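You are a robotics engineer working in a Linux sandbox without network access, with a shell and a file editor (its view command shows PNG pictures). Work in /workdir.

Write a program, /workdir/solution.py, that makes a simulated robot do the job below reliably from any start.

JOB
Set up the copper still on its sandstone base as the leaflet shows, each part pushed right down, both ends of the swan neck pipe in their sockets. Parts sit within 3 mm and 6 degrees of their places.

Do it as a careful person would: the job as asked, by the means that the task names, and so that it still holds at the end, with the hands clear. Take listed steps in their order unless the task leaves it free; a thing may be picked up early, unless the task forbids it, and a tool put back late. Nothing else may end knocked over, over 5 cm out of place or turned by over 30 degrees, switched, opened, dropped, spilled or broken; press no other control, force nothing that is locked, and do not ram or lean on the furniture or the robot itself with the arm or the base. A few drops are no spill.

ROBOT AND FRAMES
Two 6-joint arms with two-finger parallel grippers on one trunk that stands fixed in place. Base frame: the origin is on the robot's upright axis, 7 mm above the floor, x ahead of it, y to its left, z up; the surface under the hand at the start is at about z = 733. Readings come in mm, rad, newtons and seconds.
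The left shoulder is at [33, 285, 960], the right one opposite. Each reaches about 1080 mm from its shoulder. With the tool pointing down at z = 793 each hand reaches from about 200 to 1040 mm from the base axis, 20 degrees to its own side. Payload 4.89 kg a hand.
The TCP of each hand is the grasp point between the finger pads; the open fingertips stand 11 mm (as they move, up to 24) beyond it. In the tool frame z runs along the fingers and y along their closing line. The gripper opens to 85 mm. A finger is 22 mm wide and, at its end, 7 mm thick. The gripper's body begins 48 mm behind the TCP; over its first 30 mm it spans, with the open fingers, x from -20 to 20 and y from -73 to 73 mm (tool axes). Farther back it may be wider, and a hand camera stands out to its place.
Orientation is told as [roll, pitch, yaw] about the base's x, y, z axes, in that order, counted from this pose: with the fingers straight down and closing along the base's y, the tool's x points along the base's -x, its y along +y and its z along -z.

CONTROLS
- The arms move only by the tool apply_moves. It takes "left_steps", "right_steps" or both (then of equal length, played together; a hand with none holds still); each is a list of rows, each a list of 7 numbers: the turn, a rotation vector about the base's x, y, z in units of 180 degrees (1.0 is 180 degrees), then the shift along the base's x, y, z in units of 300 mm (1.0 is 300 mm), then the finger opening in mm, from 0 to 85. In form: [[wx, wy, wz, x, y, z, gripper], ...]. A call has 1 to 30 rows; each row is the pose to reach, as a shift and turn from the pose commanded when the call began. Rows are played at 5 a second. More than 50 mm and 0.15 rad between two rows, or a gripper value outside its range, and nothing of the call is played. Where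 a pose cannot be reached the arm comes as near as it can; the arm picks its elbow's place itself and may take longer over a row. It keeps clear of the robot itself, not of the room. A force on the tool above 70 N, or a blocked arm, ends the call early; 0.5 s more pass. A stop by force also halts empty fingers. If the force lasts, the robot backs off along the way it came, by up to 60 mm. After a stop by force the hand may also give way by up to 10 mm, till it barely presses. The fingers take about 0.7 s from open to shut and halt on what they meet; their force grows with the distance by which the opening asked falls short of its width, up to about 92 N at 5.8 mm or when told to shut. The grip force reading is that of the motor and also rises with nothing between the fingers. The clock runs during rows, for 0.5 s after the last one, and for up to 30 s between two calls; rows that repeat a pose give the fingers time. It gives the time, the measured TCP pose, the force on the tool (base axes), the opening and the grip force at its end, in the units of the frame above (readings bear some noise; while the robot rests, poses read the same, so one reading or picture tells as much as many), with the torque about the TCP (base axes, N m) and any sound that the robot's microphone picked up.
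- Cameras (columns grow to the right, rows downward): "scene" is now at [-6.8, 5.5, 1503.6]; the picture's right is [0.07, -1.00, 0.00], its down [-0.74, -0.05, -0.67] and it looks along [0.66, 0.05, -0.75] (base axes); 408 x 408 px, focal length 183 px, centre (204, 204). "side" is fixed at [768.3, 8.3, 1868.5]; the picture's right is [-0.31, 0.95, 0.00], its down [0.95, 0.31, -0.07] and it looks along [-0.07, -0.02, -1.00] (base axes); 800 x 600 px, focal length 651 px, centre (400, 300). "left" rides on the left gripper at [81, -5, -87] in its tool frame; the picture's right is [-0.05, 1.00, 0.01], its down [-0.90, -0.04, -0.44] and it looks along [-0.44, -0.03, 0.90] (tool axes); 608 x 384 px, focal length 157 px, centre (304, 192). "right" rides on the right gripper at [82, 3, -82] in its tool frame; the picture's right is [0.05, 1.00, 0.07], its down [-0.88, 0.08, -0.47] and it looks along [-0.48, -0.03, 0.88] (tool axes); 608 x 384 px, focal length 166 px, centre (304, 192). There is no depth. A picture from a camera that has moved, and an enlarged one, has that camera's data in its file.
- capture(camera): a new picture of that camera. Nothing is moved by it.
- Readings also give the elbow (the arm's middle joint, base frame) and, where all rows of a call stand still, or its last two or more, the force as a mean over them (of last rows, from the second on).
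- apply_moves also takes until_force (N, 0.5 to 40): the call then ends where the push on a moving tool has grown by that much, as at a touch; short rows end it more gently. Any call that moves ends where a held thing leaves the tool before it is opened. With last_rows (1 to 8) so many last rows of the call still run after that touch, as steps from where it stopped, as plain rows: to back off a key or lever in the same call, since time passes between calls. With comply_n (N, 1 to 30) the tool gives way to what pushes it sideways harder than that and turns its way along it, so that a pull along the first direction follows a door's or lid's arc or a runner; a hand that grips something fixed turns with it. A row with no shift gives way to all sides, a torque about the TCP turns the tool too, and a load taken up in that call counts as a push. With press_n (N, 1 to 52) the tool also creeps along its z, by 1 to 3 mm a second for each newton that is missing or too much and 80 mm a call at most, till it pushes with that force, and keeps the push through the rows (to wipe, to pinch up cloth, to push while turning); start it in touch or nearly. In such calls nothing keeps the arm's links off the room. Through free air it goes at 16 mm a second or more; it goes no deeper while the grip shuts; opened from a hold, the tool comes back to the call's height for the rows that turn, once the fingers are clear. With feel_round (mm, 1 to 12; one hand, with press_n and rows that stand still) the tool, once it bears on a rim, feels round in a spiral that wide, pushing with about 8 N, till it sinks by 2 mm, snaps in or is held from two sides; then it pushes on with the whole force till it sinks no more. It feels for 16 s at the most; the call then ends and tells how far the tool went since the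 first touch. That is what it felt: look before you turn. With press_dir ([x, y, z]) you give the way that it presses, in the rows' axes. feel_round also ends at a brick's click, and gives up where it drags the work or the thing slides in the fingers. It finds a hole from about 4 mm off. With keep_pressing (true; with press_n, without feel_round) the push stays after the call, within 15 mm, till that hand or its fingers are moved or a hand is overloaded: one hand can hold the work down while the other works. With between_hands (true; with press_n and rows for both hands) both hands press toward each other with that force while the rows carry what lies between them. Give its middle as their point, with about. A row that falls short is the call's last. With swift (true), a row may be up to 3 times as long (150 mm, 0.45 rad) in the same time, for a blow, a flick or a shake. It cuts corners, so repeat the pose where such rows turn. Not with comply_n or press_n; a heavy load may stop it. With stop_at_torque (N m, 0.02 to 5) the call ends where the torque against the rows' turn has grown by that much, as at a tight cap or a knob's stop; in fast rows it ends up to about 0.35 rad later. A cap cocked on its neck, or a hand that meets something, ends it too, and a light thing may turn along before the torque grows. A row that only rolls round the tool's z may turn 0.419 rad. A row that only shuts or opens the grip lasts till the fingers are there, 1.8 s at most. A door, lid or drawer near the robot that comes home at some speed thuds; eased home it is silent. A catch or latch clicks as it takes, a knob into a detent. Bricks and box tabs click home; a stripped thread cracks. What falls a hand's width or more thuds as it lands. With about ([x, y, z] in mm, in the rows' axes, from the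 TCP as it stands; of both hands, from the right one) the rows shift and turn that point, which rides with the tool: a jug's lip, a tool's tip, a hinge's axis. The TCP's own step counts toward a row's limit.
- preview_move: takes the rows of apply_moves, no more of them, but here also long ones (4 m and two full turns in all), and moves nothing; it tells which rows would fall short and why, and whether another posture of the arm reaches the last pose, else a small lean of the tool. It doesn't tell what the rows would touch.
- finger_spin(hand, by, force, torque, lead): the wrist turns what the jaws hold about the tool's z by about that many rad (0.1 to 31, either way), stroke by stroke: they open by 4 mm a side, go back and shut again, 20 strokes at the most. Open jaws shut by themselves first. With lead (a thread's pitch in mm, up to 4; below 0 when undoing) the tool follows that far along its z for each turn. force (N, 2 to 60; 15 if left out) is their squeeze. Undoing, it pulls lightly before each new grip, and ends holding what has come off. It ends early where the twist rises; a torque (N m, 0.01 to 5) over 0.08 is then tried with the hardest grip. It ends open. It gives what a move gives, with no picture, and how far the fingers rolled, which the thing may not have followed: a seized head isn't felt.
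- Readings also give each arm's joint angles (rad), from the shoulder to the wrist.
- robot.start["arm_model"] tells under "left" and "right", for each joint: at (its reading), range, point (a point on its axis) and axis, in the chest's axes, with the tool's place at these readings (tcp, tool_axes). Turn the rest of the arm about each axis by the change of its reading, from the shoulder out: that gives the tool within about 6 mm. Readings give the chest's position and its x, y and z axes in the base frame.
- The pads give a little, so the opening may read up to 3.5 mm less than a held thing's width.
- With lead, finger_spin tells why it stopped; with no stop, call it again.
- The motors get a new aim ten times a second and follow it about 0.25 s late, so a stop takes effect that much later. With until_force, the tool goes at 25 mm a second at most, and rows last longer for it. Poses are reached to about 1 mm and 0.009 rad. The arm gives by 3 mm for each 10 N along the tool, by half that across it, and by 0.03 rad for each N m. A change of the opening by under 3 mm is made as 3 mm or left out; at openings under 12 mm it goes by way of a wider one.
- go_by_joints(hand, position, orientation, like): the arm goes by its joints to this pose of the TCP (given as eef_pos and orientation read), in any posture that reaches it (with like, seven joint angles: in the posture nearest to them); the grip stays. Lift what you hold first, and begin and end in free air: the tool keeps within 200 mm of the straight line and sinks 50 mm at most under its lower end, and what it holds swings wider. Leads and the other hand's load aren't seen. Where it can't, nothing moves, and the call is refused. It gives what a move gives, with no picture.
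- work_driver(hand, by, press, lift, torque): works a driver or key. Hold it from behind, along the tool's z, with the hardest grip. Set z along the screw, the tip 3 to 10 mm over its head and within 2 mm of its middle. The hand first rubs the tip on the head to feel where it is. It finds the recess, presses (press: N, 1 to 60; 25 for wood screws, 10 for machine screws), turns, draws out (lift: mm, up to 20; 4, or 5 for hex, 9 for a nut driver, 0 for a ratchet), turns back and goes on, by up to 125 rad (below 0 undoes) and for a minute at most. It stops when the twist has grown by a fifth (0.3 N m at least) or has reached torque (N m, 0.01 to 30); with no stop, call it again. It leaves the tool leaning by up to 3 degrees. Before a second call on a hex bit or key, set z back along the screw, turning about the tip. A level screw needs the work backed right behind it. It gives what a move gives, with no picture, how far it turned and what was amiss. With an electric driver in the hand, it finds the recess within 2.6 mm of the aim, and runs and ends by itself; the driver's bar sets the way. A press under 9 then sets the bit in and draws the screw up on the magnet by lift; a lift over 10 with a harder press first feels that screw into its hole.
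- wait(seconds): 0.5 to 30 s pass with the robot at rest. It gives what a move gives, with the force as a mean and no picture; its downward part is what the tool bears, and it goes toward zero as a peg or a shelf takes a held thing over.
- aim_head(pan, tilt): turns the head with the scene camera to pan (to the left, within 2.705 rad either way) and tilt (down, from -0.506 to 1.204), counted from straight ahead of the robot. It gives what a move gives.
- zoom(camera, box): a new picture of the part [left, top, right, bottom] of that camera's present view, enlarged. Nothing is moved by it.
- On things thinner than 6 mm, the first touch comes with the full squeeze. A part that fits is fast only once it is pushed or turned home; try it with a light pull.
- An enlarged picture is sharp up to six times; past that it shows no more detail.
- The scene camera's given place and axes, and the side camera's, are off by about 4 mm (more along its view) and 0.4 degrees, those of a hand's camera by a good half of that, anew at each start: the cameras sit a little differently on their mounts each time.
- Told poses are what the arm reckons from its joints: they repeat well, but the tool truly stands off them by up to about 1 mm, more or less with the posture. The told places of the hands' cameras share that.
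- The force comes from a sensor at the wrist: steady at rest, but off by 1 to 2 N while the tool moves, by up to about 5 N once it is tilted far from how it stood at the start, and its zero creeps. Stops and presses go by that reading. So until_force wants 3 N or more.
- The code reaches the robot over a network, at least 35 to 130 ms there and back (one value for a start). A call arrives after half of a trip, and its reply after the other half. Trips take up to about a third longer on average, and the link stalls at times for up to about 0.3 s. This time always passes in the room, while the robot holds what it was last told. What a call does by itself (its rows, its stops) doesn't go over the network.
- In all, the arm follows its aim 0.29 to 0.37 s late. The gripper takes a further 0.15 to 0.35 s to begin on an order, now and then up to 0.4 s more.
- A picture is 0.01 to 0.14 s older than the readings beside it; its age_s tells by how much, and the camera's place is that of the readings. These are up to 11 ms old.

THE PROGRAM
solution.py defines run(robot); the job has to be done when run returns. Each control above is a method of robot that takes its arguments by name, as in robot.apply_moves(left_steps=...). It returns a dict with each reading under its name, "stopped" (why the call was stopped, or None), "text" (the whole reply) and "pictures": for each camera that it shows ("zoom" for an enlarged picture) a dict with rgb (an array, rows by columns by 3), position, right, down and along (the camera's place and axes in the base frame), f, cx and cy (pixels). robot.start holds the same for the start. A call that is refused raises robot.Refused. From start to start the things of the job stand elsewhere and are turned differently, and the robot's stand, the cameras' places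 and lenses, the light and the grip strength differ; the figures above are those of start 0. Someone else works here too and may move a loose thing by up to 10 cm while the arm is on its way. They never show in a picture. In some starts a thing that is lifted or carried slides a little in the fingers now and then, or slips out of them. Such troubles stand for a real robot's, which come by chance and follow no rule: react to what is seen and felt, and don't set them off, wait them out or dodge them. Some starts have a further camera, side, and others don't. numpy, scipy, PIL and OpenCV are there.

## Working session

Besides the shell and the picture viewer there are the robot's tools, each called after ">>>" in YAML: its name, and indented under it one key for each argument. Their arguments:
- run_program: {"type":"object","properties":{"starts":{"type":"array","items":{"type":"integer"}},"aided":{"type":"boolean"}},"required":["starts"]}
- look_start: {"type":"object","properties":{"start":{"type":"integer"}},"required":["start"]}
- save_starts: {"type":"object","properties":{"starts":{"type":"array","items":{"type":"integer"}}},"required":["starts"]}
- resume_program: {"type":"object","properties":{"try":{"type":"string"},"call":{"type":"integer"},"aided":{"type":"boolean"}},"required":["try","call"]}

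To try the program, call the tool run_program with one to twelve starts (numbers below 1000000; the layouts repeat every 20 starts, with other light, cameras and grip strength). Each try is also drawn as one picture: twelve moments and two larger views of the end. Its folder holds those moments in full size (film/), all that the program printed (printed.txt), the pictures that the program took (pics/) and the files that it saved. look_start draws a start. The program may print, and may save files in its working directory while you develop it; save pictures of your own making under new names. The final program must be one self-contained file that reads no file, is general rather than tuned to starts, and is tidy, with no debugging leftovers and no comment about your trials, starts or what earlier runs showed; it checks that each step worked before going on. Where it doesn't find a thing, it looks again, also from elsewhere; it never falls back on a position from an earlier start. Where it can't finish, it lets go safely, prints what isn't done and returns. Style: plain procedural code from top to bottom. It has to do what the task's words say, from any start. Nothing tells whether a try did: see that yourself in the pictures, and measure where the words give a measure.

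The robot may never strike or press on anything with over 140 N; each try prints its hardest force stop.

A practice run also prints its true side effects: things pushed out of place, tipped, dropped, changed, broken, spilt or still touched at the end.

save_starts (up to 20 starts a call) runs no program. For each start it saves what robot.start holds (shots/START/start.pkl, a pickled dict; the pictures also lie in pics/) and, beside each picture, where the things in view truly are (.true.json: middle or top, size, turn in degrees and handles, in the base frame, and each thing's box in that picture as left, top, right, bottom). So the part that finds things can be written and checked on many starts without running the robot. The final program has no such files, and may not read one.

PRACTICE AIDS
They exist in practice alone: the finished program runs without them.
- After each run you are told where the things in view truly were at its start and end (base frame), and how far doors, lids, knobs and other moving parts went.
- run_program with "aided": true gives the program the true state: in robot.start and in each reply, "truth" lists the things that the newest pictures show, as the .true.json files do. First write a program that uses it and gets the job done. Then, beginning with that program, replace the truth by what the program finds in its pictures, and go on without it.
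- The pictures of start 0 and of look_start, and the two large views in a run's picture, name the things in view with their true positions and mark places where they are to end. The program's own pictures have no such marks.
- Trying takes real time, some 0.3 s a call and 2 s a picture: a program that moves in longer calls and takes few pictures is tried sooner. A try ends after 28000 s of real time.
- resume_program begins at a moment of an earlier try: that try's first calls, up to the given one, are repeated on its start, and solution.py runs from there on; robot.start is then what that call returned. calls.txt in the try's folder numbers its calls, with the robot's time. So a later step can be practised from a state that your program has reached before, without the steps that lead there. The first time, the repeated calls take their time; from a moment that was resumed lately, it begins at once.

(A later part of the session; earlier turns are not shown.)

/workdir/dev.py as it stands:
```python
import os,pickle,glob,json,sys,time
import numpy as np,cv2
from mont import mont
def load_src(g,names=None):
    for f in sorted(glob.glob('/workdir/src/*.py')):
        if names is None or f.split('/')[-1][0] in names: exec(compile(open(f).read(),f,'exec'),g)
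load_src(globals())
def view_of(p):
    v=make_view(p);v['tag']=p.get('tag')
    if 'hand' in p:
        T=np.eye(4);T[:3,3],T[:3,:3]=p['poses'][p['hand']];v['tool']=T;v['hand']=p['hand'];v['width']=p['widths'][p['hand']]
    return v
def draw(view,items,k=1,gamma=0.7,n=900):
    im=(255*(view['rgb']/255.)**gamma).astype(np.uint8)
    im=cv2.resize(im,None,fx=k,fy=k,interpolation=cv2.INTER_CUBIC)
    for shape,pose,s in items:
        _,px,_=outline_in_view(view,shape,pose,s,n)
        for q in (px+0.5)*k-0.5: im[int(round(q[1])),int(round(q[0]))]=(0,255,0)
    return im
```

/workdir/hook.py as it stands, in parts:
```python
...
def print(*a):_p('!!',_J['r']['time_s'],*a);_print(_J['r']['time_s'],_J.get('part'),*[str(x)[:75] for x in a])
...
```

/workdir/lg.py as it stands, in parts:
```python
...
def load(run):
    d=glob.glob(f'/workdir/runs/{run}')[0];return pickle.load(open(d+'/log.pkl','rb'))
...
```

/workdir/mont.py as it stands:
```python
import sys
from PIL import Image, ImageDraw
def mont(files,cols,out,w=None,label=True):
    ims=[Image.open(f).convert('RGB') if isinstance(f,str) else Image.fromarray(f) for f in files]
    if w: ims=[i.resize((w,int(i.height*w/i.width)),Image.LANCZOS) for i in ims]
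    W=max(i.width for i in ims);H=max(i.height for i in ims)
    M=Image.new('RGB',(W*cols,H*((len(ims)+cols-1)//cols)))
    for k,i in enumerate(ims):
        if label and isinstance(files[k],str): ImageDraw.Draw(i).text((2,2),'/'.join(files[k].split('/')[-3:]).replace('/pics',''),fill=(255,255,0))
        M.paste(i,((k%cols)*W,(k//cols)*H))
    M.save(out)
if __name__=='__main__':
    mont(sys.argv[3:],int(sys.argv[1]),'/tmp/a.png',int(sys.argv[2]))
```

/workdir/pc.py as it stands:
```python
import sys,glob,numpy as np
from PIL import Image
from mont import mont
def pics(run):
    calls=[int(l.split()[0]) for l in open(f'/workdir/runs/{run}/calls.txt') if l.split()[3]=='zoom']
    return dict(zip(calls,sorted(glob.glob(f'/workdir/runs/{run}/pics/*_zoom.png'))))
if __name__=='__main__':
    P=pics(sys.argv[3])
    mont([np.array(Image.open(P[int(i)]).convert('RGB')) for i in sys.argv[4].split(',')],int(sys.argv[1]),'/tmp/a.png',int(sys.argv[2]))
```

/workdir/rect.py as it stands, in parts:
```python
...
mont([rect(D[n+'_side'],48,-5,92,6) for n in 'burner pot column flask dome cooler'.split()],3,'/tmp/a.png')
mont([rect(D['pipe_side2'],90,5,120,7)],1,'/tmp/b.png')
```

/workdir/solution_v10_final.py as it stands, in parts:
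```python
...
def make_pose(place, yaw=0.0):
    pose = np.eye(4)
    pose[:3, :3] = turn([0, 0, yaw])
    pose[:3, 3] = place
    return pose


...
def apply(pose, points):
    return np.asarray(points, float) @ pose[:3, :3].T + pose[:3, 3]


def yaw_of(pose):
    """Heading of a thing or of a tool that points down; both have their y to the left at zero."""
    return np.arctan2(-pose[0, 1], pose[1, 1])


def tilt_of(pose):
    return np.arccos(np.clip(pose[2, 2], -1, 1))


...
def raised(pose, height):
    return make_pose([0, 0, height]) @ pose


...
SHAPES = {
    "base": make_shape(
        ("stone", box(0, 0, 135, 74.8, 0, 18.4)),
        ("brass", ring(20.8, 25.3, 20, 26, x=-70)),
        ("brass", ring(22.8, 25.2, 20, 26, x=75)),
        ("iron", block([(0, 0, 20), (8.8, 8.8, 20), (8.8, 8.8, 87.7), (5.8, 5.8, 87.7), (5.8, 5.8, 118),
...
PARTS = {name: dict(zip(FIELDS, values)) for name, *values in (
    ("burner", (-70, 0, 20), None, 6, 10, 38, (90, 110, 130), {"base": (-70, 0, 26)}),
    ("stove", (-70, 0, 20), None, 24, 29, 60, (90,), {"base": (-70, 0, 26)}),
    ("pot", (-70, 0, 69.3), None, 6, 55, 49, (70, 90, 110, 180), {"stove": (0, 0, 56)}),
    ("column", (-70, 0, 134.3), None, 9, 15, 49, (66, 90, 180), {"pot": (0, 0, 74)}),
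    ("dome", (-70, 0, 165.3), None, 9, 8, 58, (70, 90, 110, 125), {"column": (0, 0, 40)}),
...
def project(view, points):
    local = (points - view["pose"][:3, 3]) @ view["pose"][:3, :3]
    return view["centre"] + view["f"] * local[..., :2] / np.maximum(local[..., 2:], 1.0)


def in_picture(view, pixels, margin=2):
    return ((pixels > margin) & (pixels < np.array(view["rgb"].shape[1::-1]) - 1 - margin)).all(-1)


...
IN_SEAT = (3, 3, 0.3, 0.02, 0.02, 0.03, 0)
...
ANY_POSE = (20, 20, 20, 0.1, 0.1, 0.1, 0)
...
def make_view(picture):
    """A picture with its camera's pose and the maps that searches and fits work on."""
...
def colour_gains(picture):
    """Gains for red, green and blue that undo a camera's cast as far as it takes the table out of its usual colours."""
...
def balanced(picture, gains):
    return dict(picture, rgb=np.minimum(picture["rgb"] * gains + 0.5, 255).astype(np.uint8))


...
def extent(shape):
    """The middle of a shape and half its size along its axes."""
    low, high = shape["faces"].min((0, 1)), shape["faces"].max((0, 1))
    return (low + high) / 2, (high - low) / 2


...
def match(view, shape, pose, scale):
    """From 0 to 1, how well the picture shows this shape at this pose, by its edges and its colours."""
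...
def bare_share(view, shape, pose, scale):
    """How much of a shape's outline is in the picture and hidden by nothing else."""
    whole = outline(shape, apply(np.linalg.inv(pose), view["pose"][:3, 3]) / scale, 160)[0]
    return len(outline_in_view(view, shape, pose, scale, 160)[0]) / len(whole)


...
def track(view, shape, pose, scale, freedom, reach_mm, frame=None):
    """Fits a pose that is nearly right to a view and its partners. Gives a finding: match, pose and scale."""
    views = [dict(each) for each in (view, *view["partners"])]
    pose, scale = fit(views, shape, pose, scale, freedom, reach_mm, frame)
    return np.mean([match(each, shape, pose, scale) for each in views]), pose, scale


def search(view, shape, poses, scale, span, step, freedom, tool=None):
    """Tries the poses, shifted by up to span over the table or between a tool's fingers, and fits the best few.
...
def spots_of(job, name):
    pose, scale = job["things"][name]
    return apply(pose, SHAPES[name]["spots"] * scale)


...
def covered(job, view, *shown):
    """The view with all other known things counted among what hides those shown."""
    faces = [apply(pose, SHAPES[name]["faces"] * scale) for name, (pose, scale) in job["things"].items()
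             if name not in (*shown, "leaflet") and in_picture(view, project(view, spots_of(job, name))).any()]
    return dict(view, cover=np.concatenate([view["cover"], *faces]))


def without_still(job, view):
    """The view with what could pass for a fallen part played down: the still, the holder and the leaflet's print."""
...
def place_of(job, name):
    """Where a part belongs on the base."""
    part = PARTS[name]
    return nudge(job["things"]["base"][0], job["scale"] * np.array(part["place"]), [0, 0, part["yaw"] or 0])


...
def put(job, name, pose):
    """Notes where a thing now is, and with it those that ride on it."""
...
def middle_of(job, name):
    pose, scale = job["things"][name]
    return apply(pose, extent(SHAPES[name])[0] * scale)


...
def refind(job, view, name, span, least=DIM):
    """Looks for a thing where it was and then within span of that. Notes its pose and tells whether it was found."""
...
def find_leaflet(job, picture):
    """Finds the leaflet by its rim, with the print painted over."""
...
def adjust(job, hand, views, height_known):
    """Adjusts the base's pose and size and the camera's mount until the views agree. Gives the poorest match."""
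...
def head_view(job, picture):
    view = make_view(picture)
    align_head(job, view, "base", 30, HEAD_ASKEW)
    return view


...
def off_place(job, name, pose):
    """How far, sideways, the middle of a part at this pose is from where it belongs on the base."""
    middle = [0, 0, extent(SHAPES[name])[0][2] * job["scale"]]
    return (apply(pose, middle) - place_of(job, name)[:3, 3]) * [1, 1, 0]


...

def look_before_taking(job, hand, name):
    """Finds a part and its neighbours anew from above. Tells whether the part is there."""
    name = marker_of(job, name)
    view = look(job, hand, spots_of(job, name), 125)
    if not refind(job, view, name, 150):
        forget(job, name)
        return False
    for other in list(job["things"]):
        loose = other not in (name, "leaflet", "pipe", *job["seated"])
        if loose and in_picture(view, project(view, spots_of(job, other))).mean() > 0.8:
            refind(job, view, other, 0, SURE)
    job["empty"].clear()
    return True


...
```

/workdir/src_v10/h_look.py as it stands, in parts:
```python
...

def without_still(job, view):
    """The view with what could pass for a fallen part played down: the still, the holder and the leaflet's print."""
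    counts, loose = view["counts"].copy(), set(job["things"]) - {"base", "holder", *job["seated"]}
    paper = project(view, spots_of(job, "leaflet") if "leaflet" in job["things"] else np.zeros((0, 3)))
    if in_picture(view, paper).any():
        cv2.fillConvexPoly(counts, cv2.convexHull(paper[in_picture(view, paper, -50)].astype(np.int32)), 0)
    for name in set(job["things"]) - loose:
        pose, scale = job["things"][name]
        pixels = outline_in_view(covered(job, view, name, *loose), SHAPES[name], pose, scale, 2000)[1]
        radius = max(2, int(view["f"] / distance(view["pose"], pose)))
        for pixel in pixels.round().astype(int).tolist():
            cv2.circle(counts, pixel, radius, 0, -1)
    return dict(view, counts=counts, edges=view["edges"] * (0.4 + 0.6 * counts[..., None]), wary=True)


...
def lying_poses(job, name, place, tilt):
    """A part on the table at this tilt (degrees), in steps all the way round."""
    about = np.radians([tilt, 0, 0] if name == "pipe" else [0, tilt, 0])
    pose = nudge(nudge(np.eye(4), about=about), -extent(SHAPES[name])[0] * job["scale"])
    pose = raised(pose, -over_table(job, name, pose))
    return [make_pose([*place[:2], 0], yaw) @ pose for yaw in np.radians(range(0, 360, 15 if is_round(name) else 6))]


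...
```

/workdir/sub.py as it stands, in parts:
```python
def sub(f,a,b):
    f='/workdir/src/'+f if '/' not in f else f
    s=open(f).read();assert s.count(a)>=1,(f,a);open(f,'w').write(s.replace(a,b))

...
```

View /tmp/a.png

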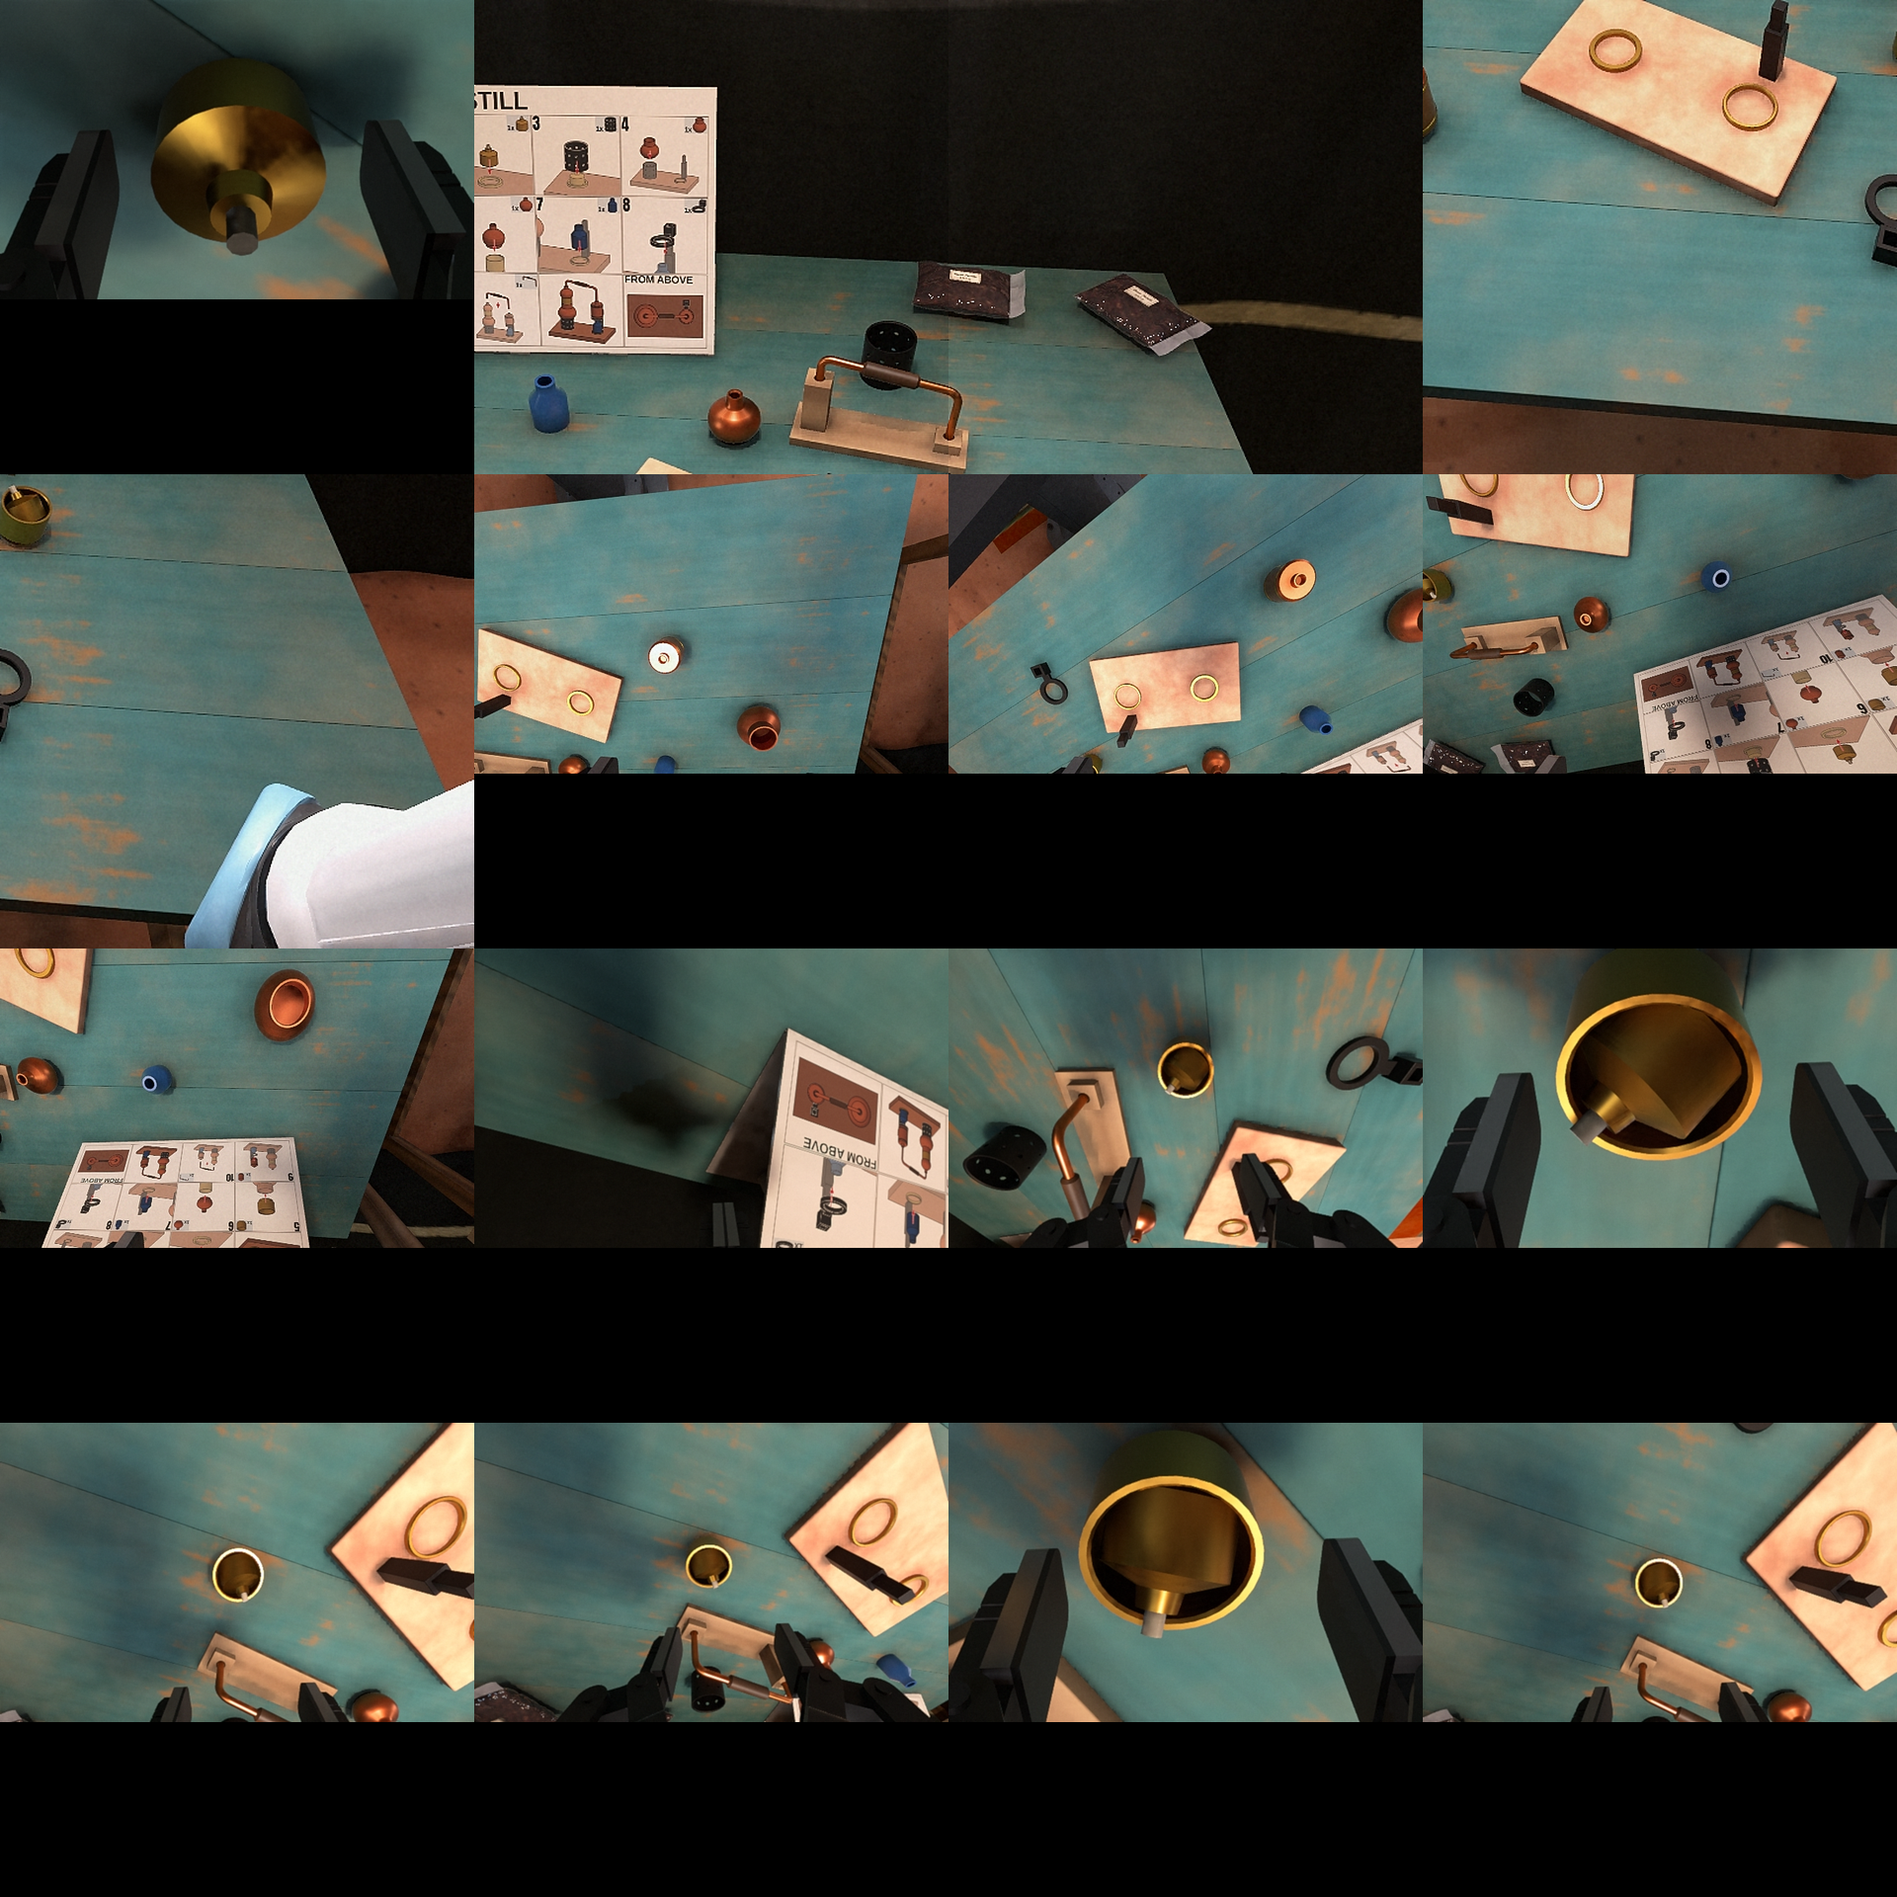

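```bash
cd /workdir && cat lg.py | head -40; cat runs/058_start233/pics/014_zoom.json | cut -c1-600; echo; grep zoom runs/058_start233/calls.txt | awk '{printf "%s ",$1}'; echo; python3 - <<'EOF'
import glob,re,numpy as np
D={'dome':[],'cooler':[],'pipe':[]}
for f in sorted(glob.glob('/workdir/runs/0[45]*/trace.txt')):
    t=open(f).read()
    for n in D:
        e=re.findall(rf'^END {n} (\S+) (\S+) (\S+)',t,re.M);s=re.findall(rf'SEATED {n} True \[\s*(\S+)\s+([^\s\]]+)',t)
        if e and s and 'END pipe' in t:D[n].append([*map(float,e[-1]),*map(float,s[-1])])
for n,v in D.items():
    v=np.array(v);v=v[np.linalg.norm(v[:,:3],axis=1)<6]
    print(n,len(v),'true mean',v[:,:3].mean(0).round(2),'sd',v[:,:3].std(0).round(2),'seen mean',v[:,3:].mean(0).round(2),'sd',v[:,3:].std(0).round(2),'err sd',(v[:,3:]-v[:,:2]).std(0).round(2))
    o=np.argsort(-np.linalg.norm(v[:,:3],axis=1))[:5];print('  worst true/seen',[(round(float(np.linalg.norm(v[i,:3])),1),round(float(np.linalg.norm(v[i,3:])),1)) for i in o],'seen top',np.sort(np.linalg.norm(v[:,3:],axis=1))[::-1][:8].round(1))
EOF
```

```text
from dev import *
np.set_printoptions(precision=2,suppress=True,linewidth=170)
def load(run):
    d=glob.glob(f'/workdir/runs/{run}')[0];return pickle.load(open(d+'/log.pkl','rb'))
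def V(e):
    P=e['pose'];v=make_view(dict(rgb=e['rgb'],position=P[:3,3],right=P[:3,0],down=P[:3,1],along=P[:3,2],f=e['f'],cx=e['centre'][0]+.5,cy=e['centre'][1]+.5))
    if 'tool' in e:v['tool']=e['tool'];v['cover']=apply(e['tool'],finger_faces(e['width']))
    return v
def J(e):
    return {'things':dict(e['things']),'seated':list(e['seated']),'table':e['table'],'scale':e['scale'],'pipe in holder':e.get('inh',True),'fallen':set(e.get('fallen',()))}
def show(e,outl=True,k=1):
    th=dict(e['things'])
    if e.get('holds'):th[e['holds']]=(e['tool']@e['load'],th[e['holds']][1])
    v=V(e);im=(255*(v['rgb']/255.)**0.7).astype(np.uint8);im=cv2.resize(im,None,fx=k,fy=k,interpolation=cv2.INTER_CUBIC)
    for n in th if outl else []:
        _,px,_=outline_in_view(covered({'things':th},v,n),SHAPES[n],*th[n],500)
        for q in (px+0.5)*k-0.5: im[int(round(q[1])),int(round(q[0]))]=(0,255,0)
    return im
if __name__=='__main__':
    ims=[]
    for a in sys.argv[3:]:
        r,ids=a.split(':');L=load(r)
        ims+=[show(L[int(i.rstrip('n'))],not i.endswith('n')) for i in ids.split(',')]
    mont(ims,int(sys.argv[1]),'/tmp/a.png',int(sys.argv[2]))
{"position": [541.8, 19.1, 1010.3], "right": [-0.6553, 0.7548, -0.0298], "down": [0.6539, 0.5864, 0.4781], "along": [0.3784, 0.2938, -0.8778], "f": 306.6, "cx": 347.9, "cy": 317.8, "age_s": 0.107}

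5 6 7 8 9 10 12 14 16 18 21 23 25 27 29 30 31 32 33 34 36 39 43 46 50 53 55 58 62 65 69 72 74 77 81 84 88 92 95 98 102 105 109 113 115 118 122 125 129 133 135 138 142 145 149 152 154 157 161 164 169 172 175 178 182 185 189 192 195 198 202 203 206 207 211 215 216 218 219 221 222 
dome 44 true mean [-0.05  0.74  0.11] sd [0.63 0.71 0.45] seen mean [-0.13  0.68] sd [0.62 0.64] err sd [0.44 0.51]
  worst true/seen [(2.8, 2.3), (2.1, 1.3), (1.9, 1.2), (1.8, 1.0), (1.8, 1.4)] seen top [2.3 2.3 2.  1.8 1.7 1.4 1.4 1.4]
cooler 42 true mean [ 0.05 -0.3  -0.08] sd [0.57 0.7  0.49] seen mean [ 0.23 -0.67] sd [0.39 0.52] err sd [0.56 0.56]
  worst true/seen [(2.0, 1.8), (1.9, 1.9), (1.9, 1.7), (1.7, 0.6), (1.7, 0.7)] seen top [2.  1.9 1.8 1.7 1.6 1.4 1.1 1.1]
pipe 40 true mean [ 0.06 -0.77  0.35] sd [0.65 0.6  0.44] seen mean [-0.11 -1.09] sd [0.59 0.65] err sd [0.75 0.64]
  worst true/seen [(2.4, 1.4), (2.0, 2.1), (2.0, 0.8), (1.9, 1.4), (1.9, 1.9)] seen top [2.4 2.3 2.2 2.1 2.  1.9 1.9 1.9]
```

```bash
cd /workdir && cat > t43.py <<'EOF'
from lg import *
from pc import pics
from PIL import Image
P=pics('058_start233')
def pv(i):
    j=json.load(open(P[i].replace('.png','.json')));j['rgb']=np.array(Image.open(P[i]).convert('RGB'));v=make_view(j);v['tool']=v['pose'].copy();return v
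s=1.02;job={'things':{'base':(make_pose([605,-15,801-59*s],np.radians(-175)),s)},'seated':set(),'fallen':set(),'scale':s,'pipe in holder':False,'empty':[]}
M=[]
for k,ids in enumerate(((12,14,16,18),(21,23,25,27))):
    sc,pose,s,m=adjust(job,{'mount':np.eye(4)},[pv(i) for i in ids],k>0);job['things']['base']=(pose,s);job['scale']=s;M.append(m)
    print('base',round(sc,2),apply(pose,[0,0,59*s]),np.degrees(yaw_of(pose)).round(2),round(s,4))
    for n,t,nom in(('flask',[529,-21,791],(75,0,50)),('bracket',[531,-37,842],(75,16,99.5)),('cooler',[529,-19,870],(75,0,127.7)),('dome',[676,-10,939],(-70,0,194.2)),('pipe',[602,-13,952],(2.5,0,207.3))):print('  ',n,apply(np.linalg.inv(pose),t)-np.array(nom)*s,end='')
    print()
for n in PARTS:job['things'][n]=(place_of(job,n),s)
ims=[]
for i in (189,192,202,215,218,219,221,222):
    v=pv(i);r=track(covered(job,v,'cooler'),SHAPES['cooler'],place_of(job,'cooler'),s,IN_SEAT,2);ims.append(draw(v,[(SHAPES['cooler'],place_of(job,'cooler'),s)]))
    out=[]
    for m in M:
        w=dict(v,pose=v['pose']@m);r=search(covered(job,w,'cooler'),SHAPES['cooler'],[place_of(job,'cooler')],s,5,1,IN_SEAT)
        out.append((round(r[0],2),(off_place(job,'cooler',r[1])@pose[:3,:2]).round(1).tolist(),round(float(np.degrees(tilt_of(r[1]))),1)) if r[0] else None)
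    print(i,out)
mont(ims,4,'/tmp/a.png',480)
EOF
python3 t43.py
```

```text
base 0.94 [605.11 -15.33 799.99] -175.2 1.0223
   flask [-0.36 -0.72  0.21]   bracket [-1.01 -0.97  0.61]   cooler [-0.53 -2.71 -0.22]   dome [0.47 0.62 0.8 ]   pipe [ 0.34 -2.58  0.4 ]
base 0.94 [605.55 -14.41 800.03] -175.27 1.0223
   flask [0.16 0.25 0.17]   bracket [-0.51  0.    0.57]   cooler [-0.01 -1.74 -0.26]   dome [0.99 1.42 0.75]   pipe [ 0.87 -1.7   0.36]
189 [(np.float64(0.85), [0.5, 0.9], 0.6), (np.float64(0.84), [-0.7, -0.7], 0.4)]
192 [(np.float64(0.91), [0.4, 0.5], 1.4), (np.float64(0.89), [-0.7, -2.2], 0.0)]
202 [(np.float64(0.95), [-0.8, 0.7], 1.0), (np.float64(0.94), [0.7, -1.4], 0.7)]
215 [(np.float64(0.9), [-1.3, -1.3], 0.9), (np.float64(0.87), [1.0, -1.8], 1.8)]
218 [(np.float64(0.81), [-1.7, -1.6], 0.7), (np.float64(0.82), [0.4, -1.8], 1.2)]
219 [None, None]
221 [(np.float64(0.86), [-1.4, -1.7], 1.1), (np.float64(0.86), [1.0, -1.8], 1.2)]
222 [(np.float64(0.82), [-1.7, -1.8], 1.1), (np.float64(0.82), [0.7, -1.9], 1.2)]
```

View /tmp/a.png

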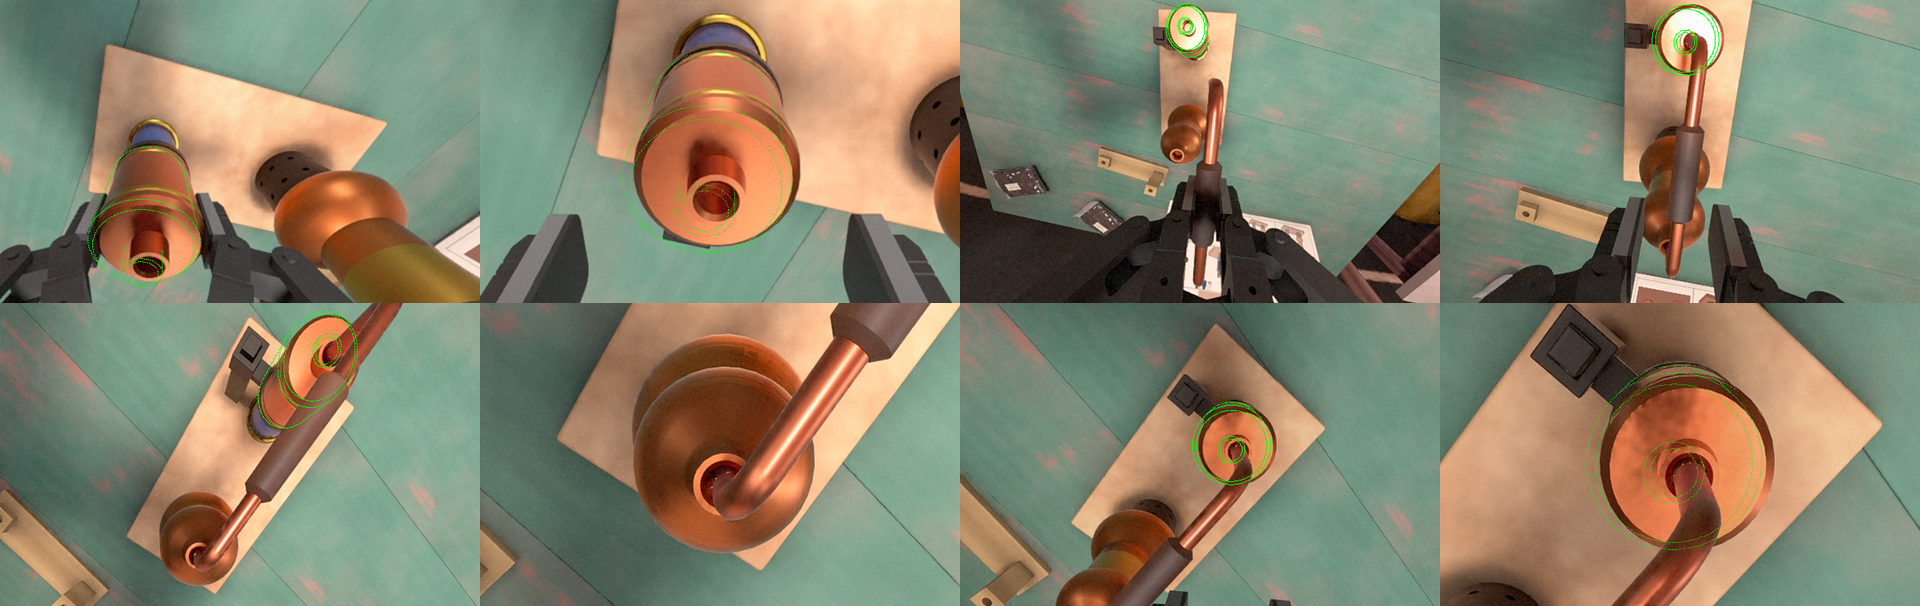

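```bash
cd /workdir && cat > t44.py <<'EOF'
from lg import *
from pc import pics
from PIL import Image
P=pics('058_start235')
def pv(i):
    j=json.load(open(P[i].replace('.png','.json')));j['rgb']=np.array(Image.open(P[i]).convert('RGB'));return j
s=1.05;tb=810-59*s
def mk():
    job={'things':{},'seated':set(),'fallen':{'burner'},'table':tb,'scale':s,'pipe in holder':True,'empty':[],'leeway':0}
    job['things']['base']=(make_pose([563,-12,tb],np.radians(-118)),s)
    for n,p in dict(stove=(865,-210),pot=(689,412),column=(612,-268),dome=(758,-19),flask=(776,199),cooler=(518,255)).items():put(job,n,make_pose([*p,tb]))
    put(job,'holder',make_pose([745,-187,tb],np.radians(-104)))
    return job
if __name__=='__main__':
    tiles=[pv(i) for i in range(45,51)]
    pic=dict(tiles[0],rgb=np.vstack([np.hstack([t['rgb'] for t in tiles[k:k+3]]) for k in(0,3)]));pic=balanced(pic,colour_gains(pic))
    job=mk();job['head']=make_view(pic);find_leaflet(job,pic);ims=[];S=SHAPES['burner']
    for tag,v in [('head',head_view(job,pic))]+[(i,make_view(pv(i))) for i in(52,54,56,58,183)]:
        job['things'].pop('burner',None);t=time.time();r=refind(job,v,'burner',750)
        print(tag,r,*((middle_of(job,'burner'),np.degrees(tilt_of(job['things']['burner'][0])),match(covered(job,without_still(job,v),'burner'),S,*job['things']['burner'])) if r else ()),'%.0fs'%(time.time()-t))
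        if r:ims.append(draw(v,[(S,*job['things']['burner']),(SHAPES['leaflet'],*job['things']['leaflet'])]))
    mont(ims,2,'/tmp/a.png',700)
EOF
OMP_NUM_THREADS=1 python3 t44.py
```

```text
head False 30s
52 False 18s
54 False 30s
56 False 25s
58 False 15s
183 False 29sTraceback (most recent call last):
  File "/workdir/t44.py", line 22, in <module>
    mont(ims,2,'/tmp/a.png',700)
    ~~~~^^^^^^^^^^^^^^^^^^^^^^^^
  File "/workdir/mont.py", line 6, in mont
    W=max(i.width for i in ims);H=max(i.height for i in ims)
ValueError: max() iterable argument is empty
```

View /tmp/a.png

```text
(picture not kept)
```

```bash
cd /workdir && cat > t45.py <<'EOF'
from t44 import *
def ray(i):
    v=make_view(pv(i));h,w=v['rgb'].shape[:2];d=v['pose'][:3,:3]@np.r_[(np.array([w,h])/2-v['centre'])/v['f'],1];e=v['pose'][:3,3];return (e+d*(tb+20-e[2])/d[2]).round()
print([(i,ray(i)[:2].tolist()) for i in sorted(P) if i>50 and Image.open(P[i]).size[0]!=Image.open(P[i]).size[1]])
def st(n):
    j=json.load(open(f'runs/058_start235/pics/000_{n}.json'));j['rgb']=np.array(Image.open(f'runs/058_start235/pics/000_{n}.png').convert('RGB'));return j
G=colour_gains(st('left'));print(G)
def hv(i):v=make_view(balanced(pv(i),G));v['tool']=v['pose'].copy();return v
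job=mk();sc,pose,s2,m=adjust(job,{'mount':np.eye(4)},[hv(i) for i in (12,14,16,18)],False);print(sc,pose[:3,3],s2,tb)
tiles=[pv(i) for i in range(29,35)]
pic=dict(tiles[0],rgb=np.vstack([np.hstack([t['rgb'] for t in tiles[k:k+3]]) for k in(0,3)]));pic=balanced(pic,colour_gains(pic))
job['table']=pose[2,3];job['scale']=s2;find_leaflet(job,pic);print(job['things']['leaflet'][0][:3,3]);S=SHAPES['burner'];ims=[]
for i in(58,183):
    v=hv(i);v['pose']=v['pose']@m;job['things'].pop('burner',None);r=refind(job,v,'burner',750)
    print(i,r,*((middle_of(job,'burner'),match(covered(job,without_still(job,v),'burner'),S,*job['things']['burner'])) if r else ()))
    ims.append(draw(v,[(SHAPES[n],*job['things'][n]) for n in('burner','leaflet') if n in job['things']]))
mont(ims,2,'/tmp/a.png',800)
EOF
OMP_NUM_THREADS=1 python3 t45.py
```

```text
[(52, [478.0, 341.0]), (54, [478.0, 92.0]), (56, [815.0, 93.0]), (58, [815.0, 341.0]), (61, [964.0, -37.0]), (70, [477.0, 341.0]), (72, [479.0, 91.0]), (74, [815.0, 92.0]), (76, [815.0, 341.0]), (79, [949.0, -24.0]), (88, [478.0, 340.0]), (90, [478.0, 92.0]), (92, [815.0, 95.0]), (94, [814.0, 341.0]), (96, [958.0, 0.0]), (105, [477.0, 341.0]), (107, [478.0, 92.0]), (109, [816.0, 94.0]), (111, [815.0, 342.0]), (114, [474.0, -341.0]), (116, [475.0, -94.0]), (118, [812.0, -95.0]), (121, [972.0, 509.0]), (130, [478.0, 340.0]), (132, [479.0, 92.0]), (134, [815.0, 94.0]), (136, [814.0, 341.0]), (139, [473.0, -342.0]), (141, [475.0, -94.0]), (143, [812.0, -94.0]), (146, [967.0, 448.0]), (155, [478.0, 341.0]), (157, [478.0, 91.0]), (159, [814.0, 93.0]), (162, [619.0, -233.0]), (165, [611.0, -248.0]), (168, [595.0, -257.0]), (170, [526.0, -102.0]), (179, [478.0, 341.0]), (181, [477.0, 91.0]), (183, [816.0, 94.0]), (186, [618.0, -233.0]), (189, [610.0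, -247.0]), (191, [606.0, -267.0]), (193, [622.0, -258.0]), (196, [620.0, -249.0]), (198, [597.0, -267.0]), (200, [522.0, -97.0]), (209, [478.0, 341.0]), (211, [479.0, 91.0]), (213, [815.0, 93.0]), (216, [617.0, -230.0])]
[1.08 1.   1.  ]
0.9113119944893223 [562.61 -12.34 747.13] 1.055178062670016 748.05
[1015.21  216.48  747.13]
58 True [949.18   7.08 790.48] 0.62899927548286
183 False
```

View /tmp/a.png

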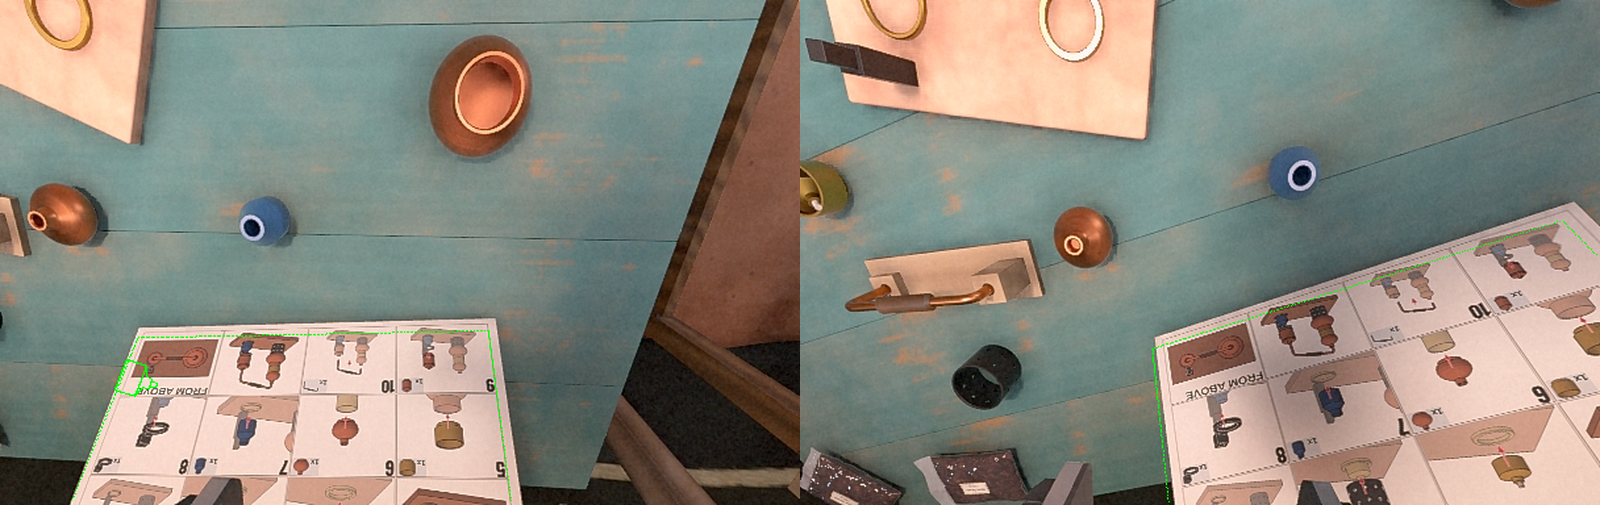

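```bash
cd /workdir && python3 - <<'EOF'
from sub import *
sub('h_look.py','''def without_still(job, view):
    """The view with what could pass for a fallen part played down: the still, the holder and the leaflet's print."""
    counts, loose = view["counts"].copy(), set(job["things"]) - {"base", "holder", *job["seated"]}
    paper = project(view, spots_of(job, "leaflet") if "leaflet" in job["things"] else np.zeros((0, 3)))
    if in_picture(view, paper).any():
        cv2.fillConvexPoly(counts, cv2.convexHull(paper[in_picture(view, paper, -50)].astype(np.int32)), 0)
''','''def without_still(job, view, *others):
    """The view with what could pass for a fallen part played down: the still, the holder, the leaflet and others."""
    counts, loose = view["counts"].copy(), set(job["things"]) - {"base", "holder", *job["seated"], *others}
''')
sub('h_look.py','''    return dict(view, counts=counts, edges=view["edges"] * (0.4 + 0.6 * counts[..., None]), wary=True)
''','''    weights = 0.4 + 0.6 * counts
    paper = project(view, spots_of(job, "leaflet") if "leaflet" in job["things"] else np.zeros((0, 3)))
    if in_picture(view, paper).any():
        cv2.fillConvexPoly(weights, cv2.convexHull(paper[in_picture(view, paper, -50)].astype(np.int32)), 0.4)
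    return dict(view, counts=counts, edges=view["edges"] * weights[..., None], wary=True)
''')
EOF
OMP_NUM_THREADS=1 python3 t45.py | tail -2 &
cat > t46.py <<'EOF'
from t44 import *
S=SHAPES['burner']
def inside(job,v,cup):
    v=covered(job,without_still(job,v,cup),'burner')
    poses=[raised(p,h) for tilt in range(0,181,30) for p in lying_poses(job,'burner',middle_of(job,cup),tilt) for h in (3,10)]
    return search(v,S,poses,job['scale'],8,1,ANY_POSE),v
ims=[]
def rep(job,v,cup,tag):
    t=time.time();f,b=inside(job,v,cup);print(tag,cup,'%.2f'%f[0],'bare %.2f'%bare_share(b,S,f[1],f[2]),(apply(f[1],extent(S)[0]*s)-middle_of(job,cup)).round(),round(np.degrees(tilt_of(f[1]))),'%.0fs'%(time.time()-t),flush=True)
    c=project(v,middle_of(job,cup));r=45*v['f']/np.linalg.norm(v['pose'][:3,3]-middle_of(job,cup));ims.append(cv2.resize(cv2.getRectSubPix(draw(b,[(S,f[1],f[2])],3),(int(6*r),)*2,tuple(3*c)),(230,230)))
if __name__=='__main__':
  for i in(162,165,189,191,193,196,198):
    job=mk();v=make_view(pv(i));refind(job,v,'column',0);rep(job,v,'column',i)
  for run in sorted(glob.glob('runs/054*'))[:6]:
    L=load(run[5:])
    for cup in('column','pot','stove')[:3 if run[-1] in '012' else 1]:
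        e=[e for e in L if e['tag']=='look_before_taking' and e['part']==cup][0];job=J(e);job['empty']=[];v=V(e)
        if refind(job,v,cup,150):job['things'].pop('burner');job['seated']=[n for n in job['seated'] if n!='burner'];rep(job,v,cup,run[-3:])
  mont(ims,7,'/tmp/b.png',230)
EOF
OMP_NUM_THREADS=1 python3 t46.py; wait
```

```text
162 column 0.79 bare 0.95 [-4.  3. 16.] 150 1s
165 column 0.46 bare 0.96 [  0. -11.  14.] 179 1s
189 column 0.49 bare 0.96 [  0. -11.  14.] 179 1s
191 column 0.58 bare 0.97 [-9.  4.  8.] 178 1s
193 column 0.82 bare 0.94 [-0. -2. 16.] 151 1s
196 column 0.65 bare 0.67 [4. 2. 5.] 151 1s
198 column 0.59 bare 0.95 [-8.  4. 10.] 177 1s
167 column 0.26 bare 0.64 [ 0. -6.  8.] 147 1s
302 column 0.60 bare 1.00 [ 3. -2. 16.] 149 1s
302 pot 0.64 bare 0.34 [ -4.  -0. -25.] 97 1s
302 stove 0.13 bare 0.65 [-5. -2. -4.] 124 1s
306 column 0.30 bare 0.78 [ 7. -6. 10.] 117 2s
310 column 0.79 bare 1.00 [ 3. -3.  2.] 153 1s
310 pot 0.62 bare 0.41 [  6. -11. -14.] 158 1s
310 stove 0.18 bare 0.81 [-7. -7. -5.] 155 2s
312 column 0.81 bare 1.00 [5. 2. 3.] 153 1s
312 pot 0.14 bare 0.47 [ 7.  1. -7.] 116 1s
312 stove 0.11 bare 0.61 [ -8.  13. -26.] 176 1s
315 column 0.66 bare 0.92 [-1. -5. -1.] 154 2s
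58 False
183 False
```

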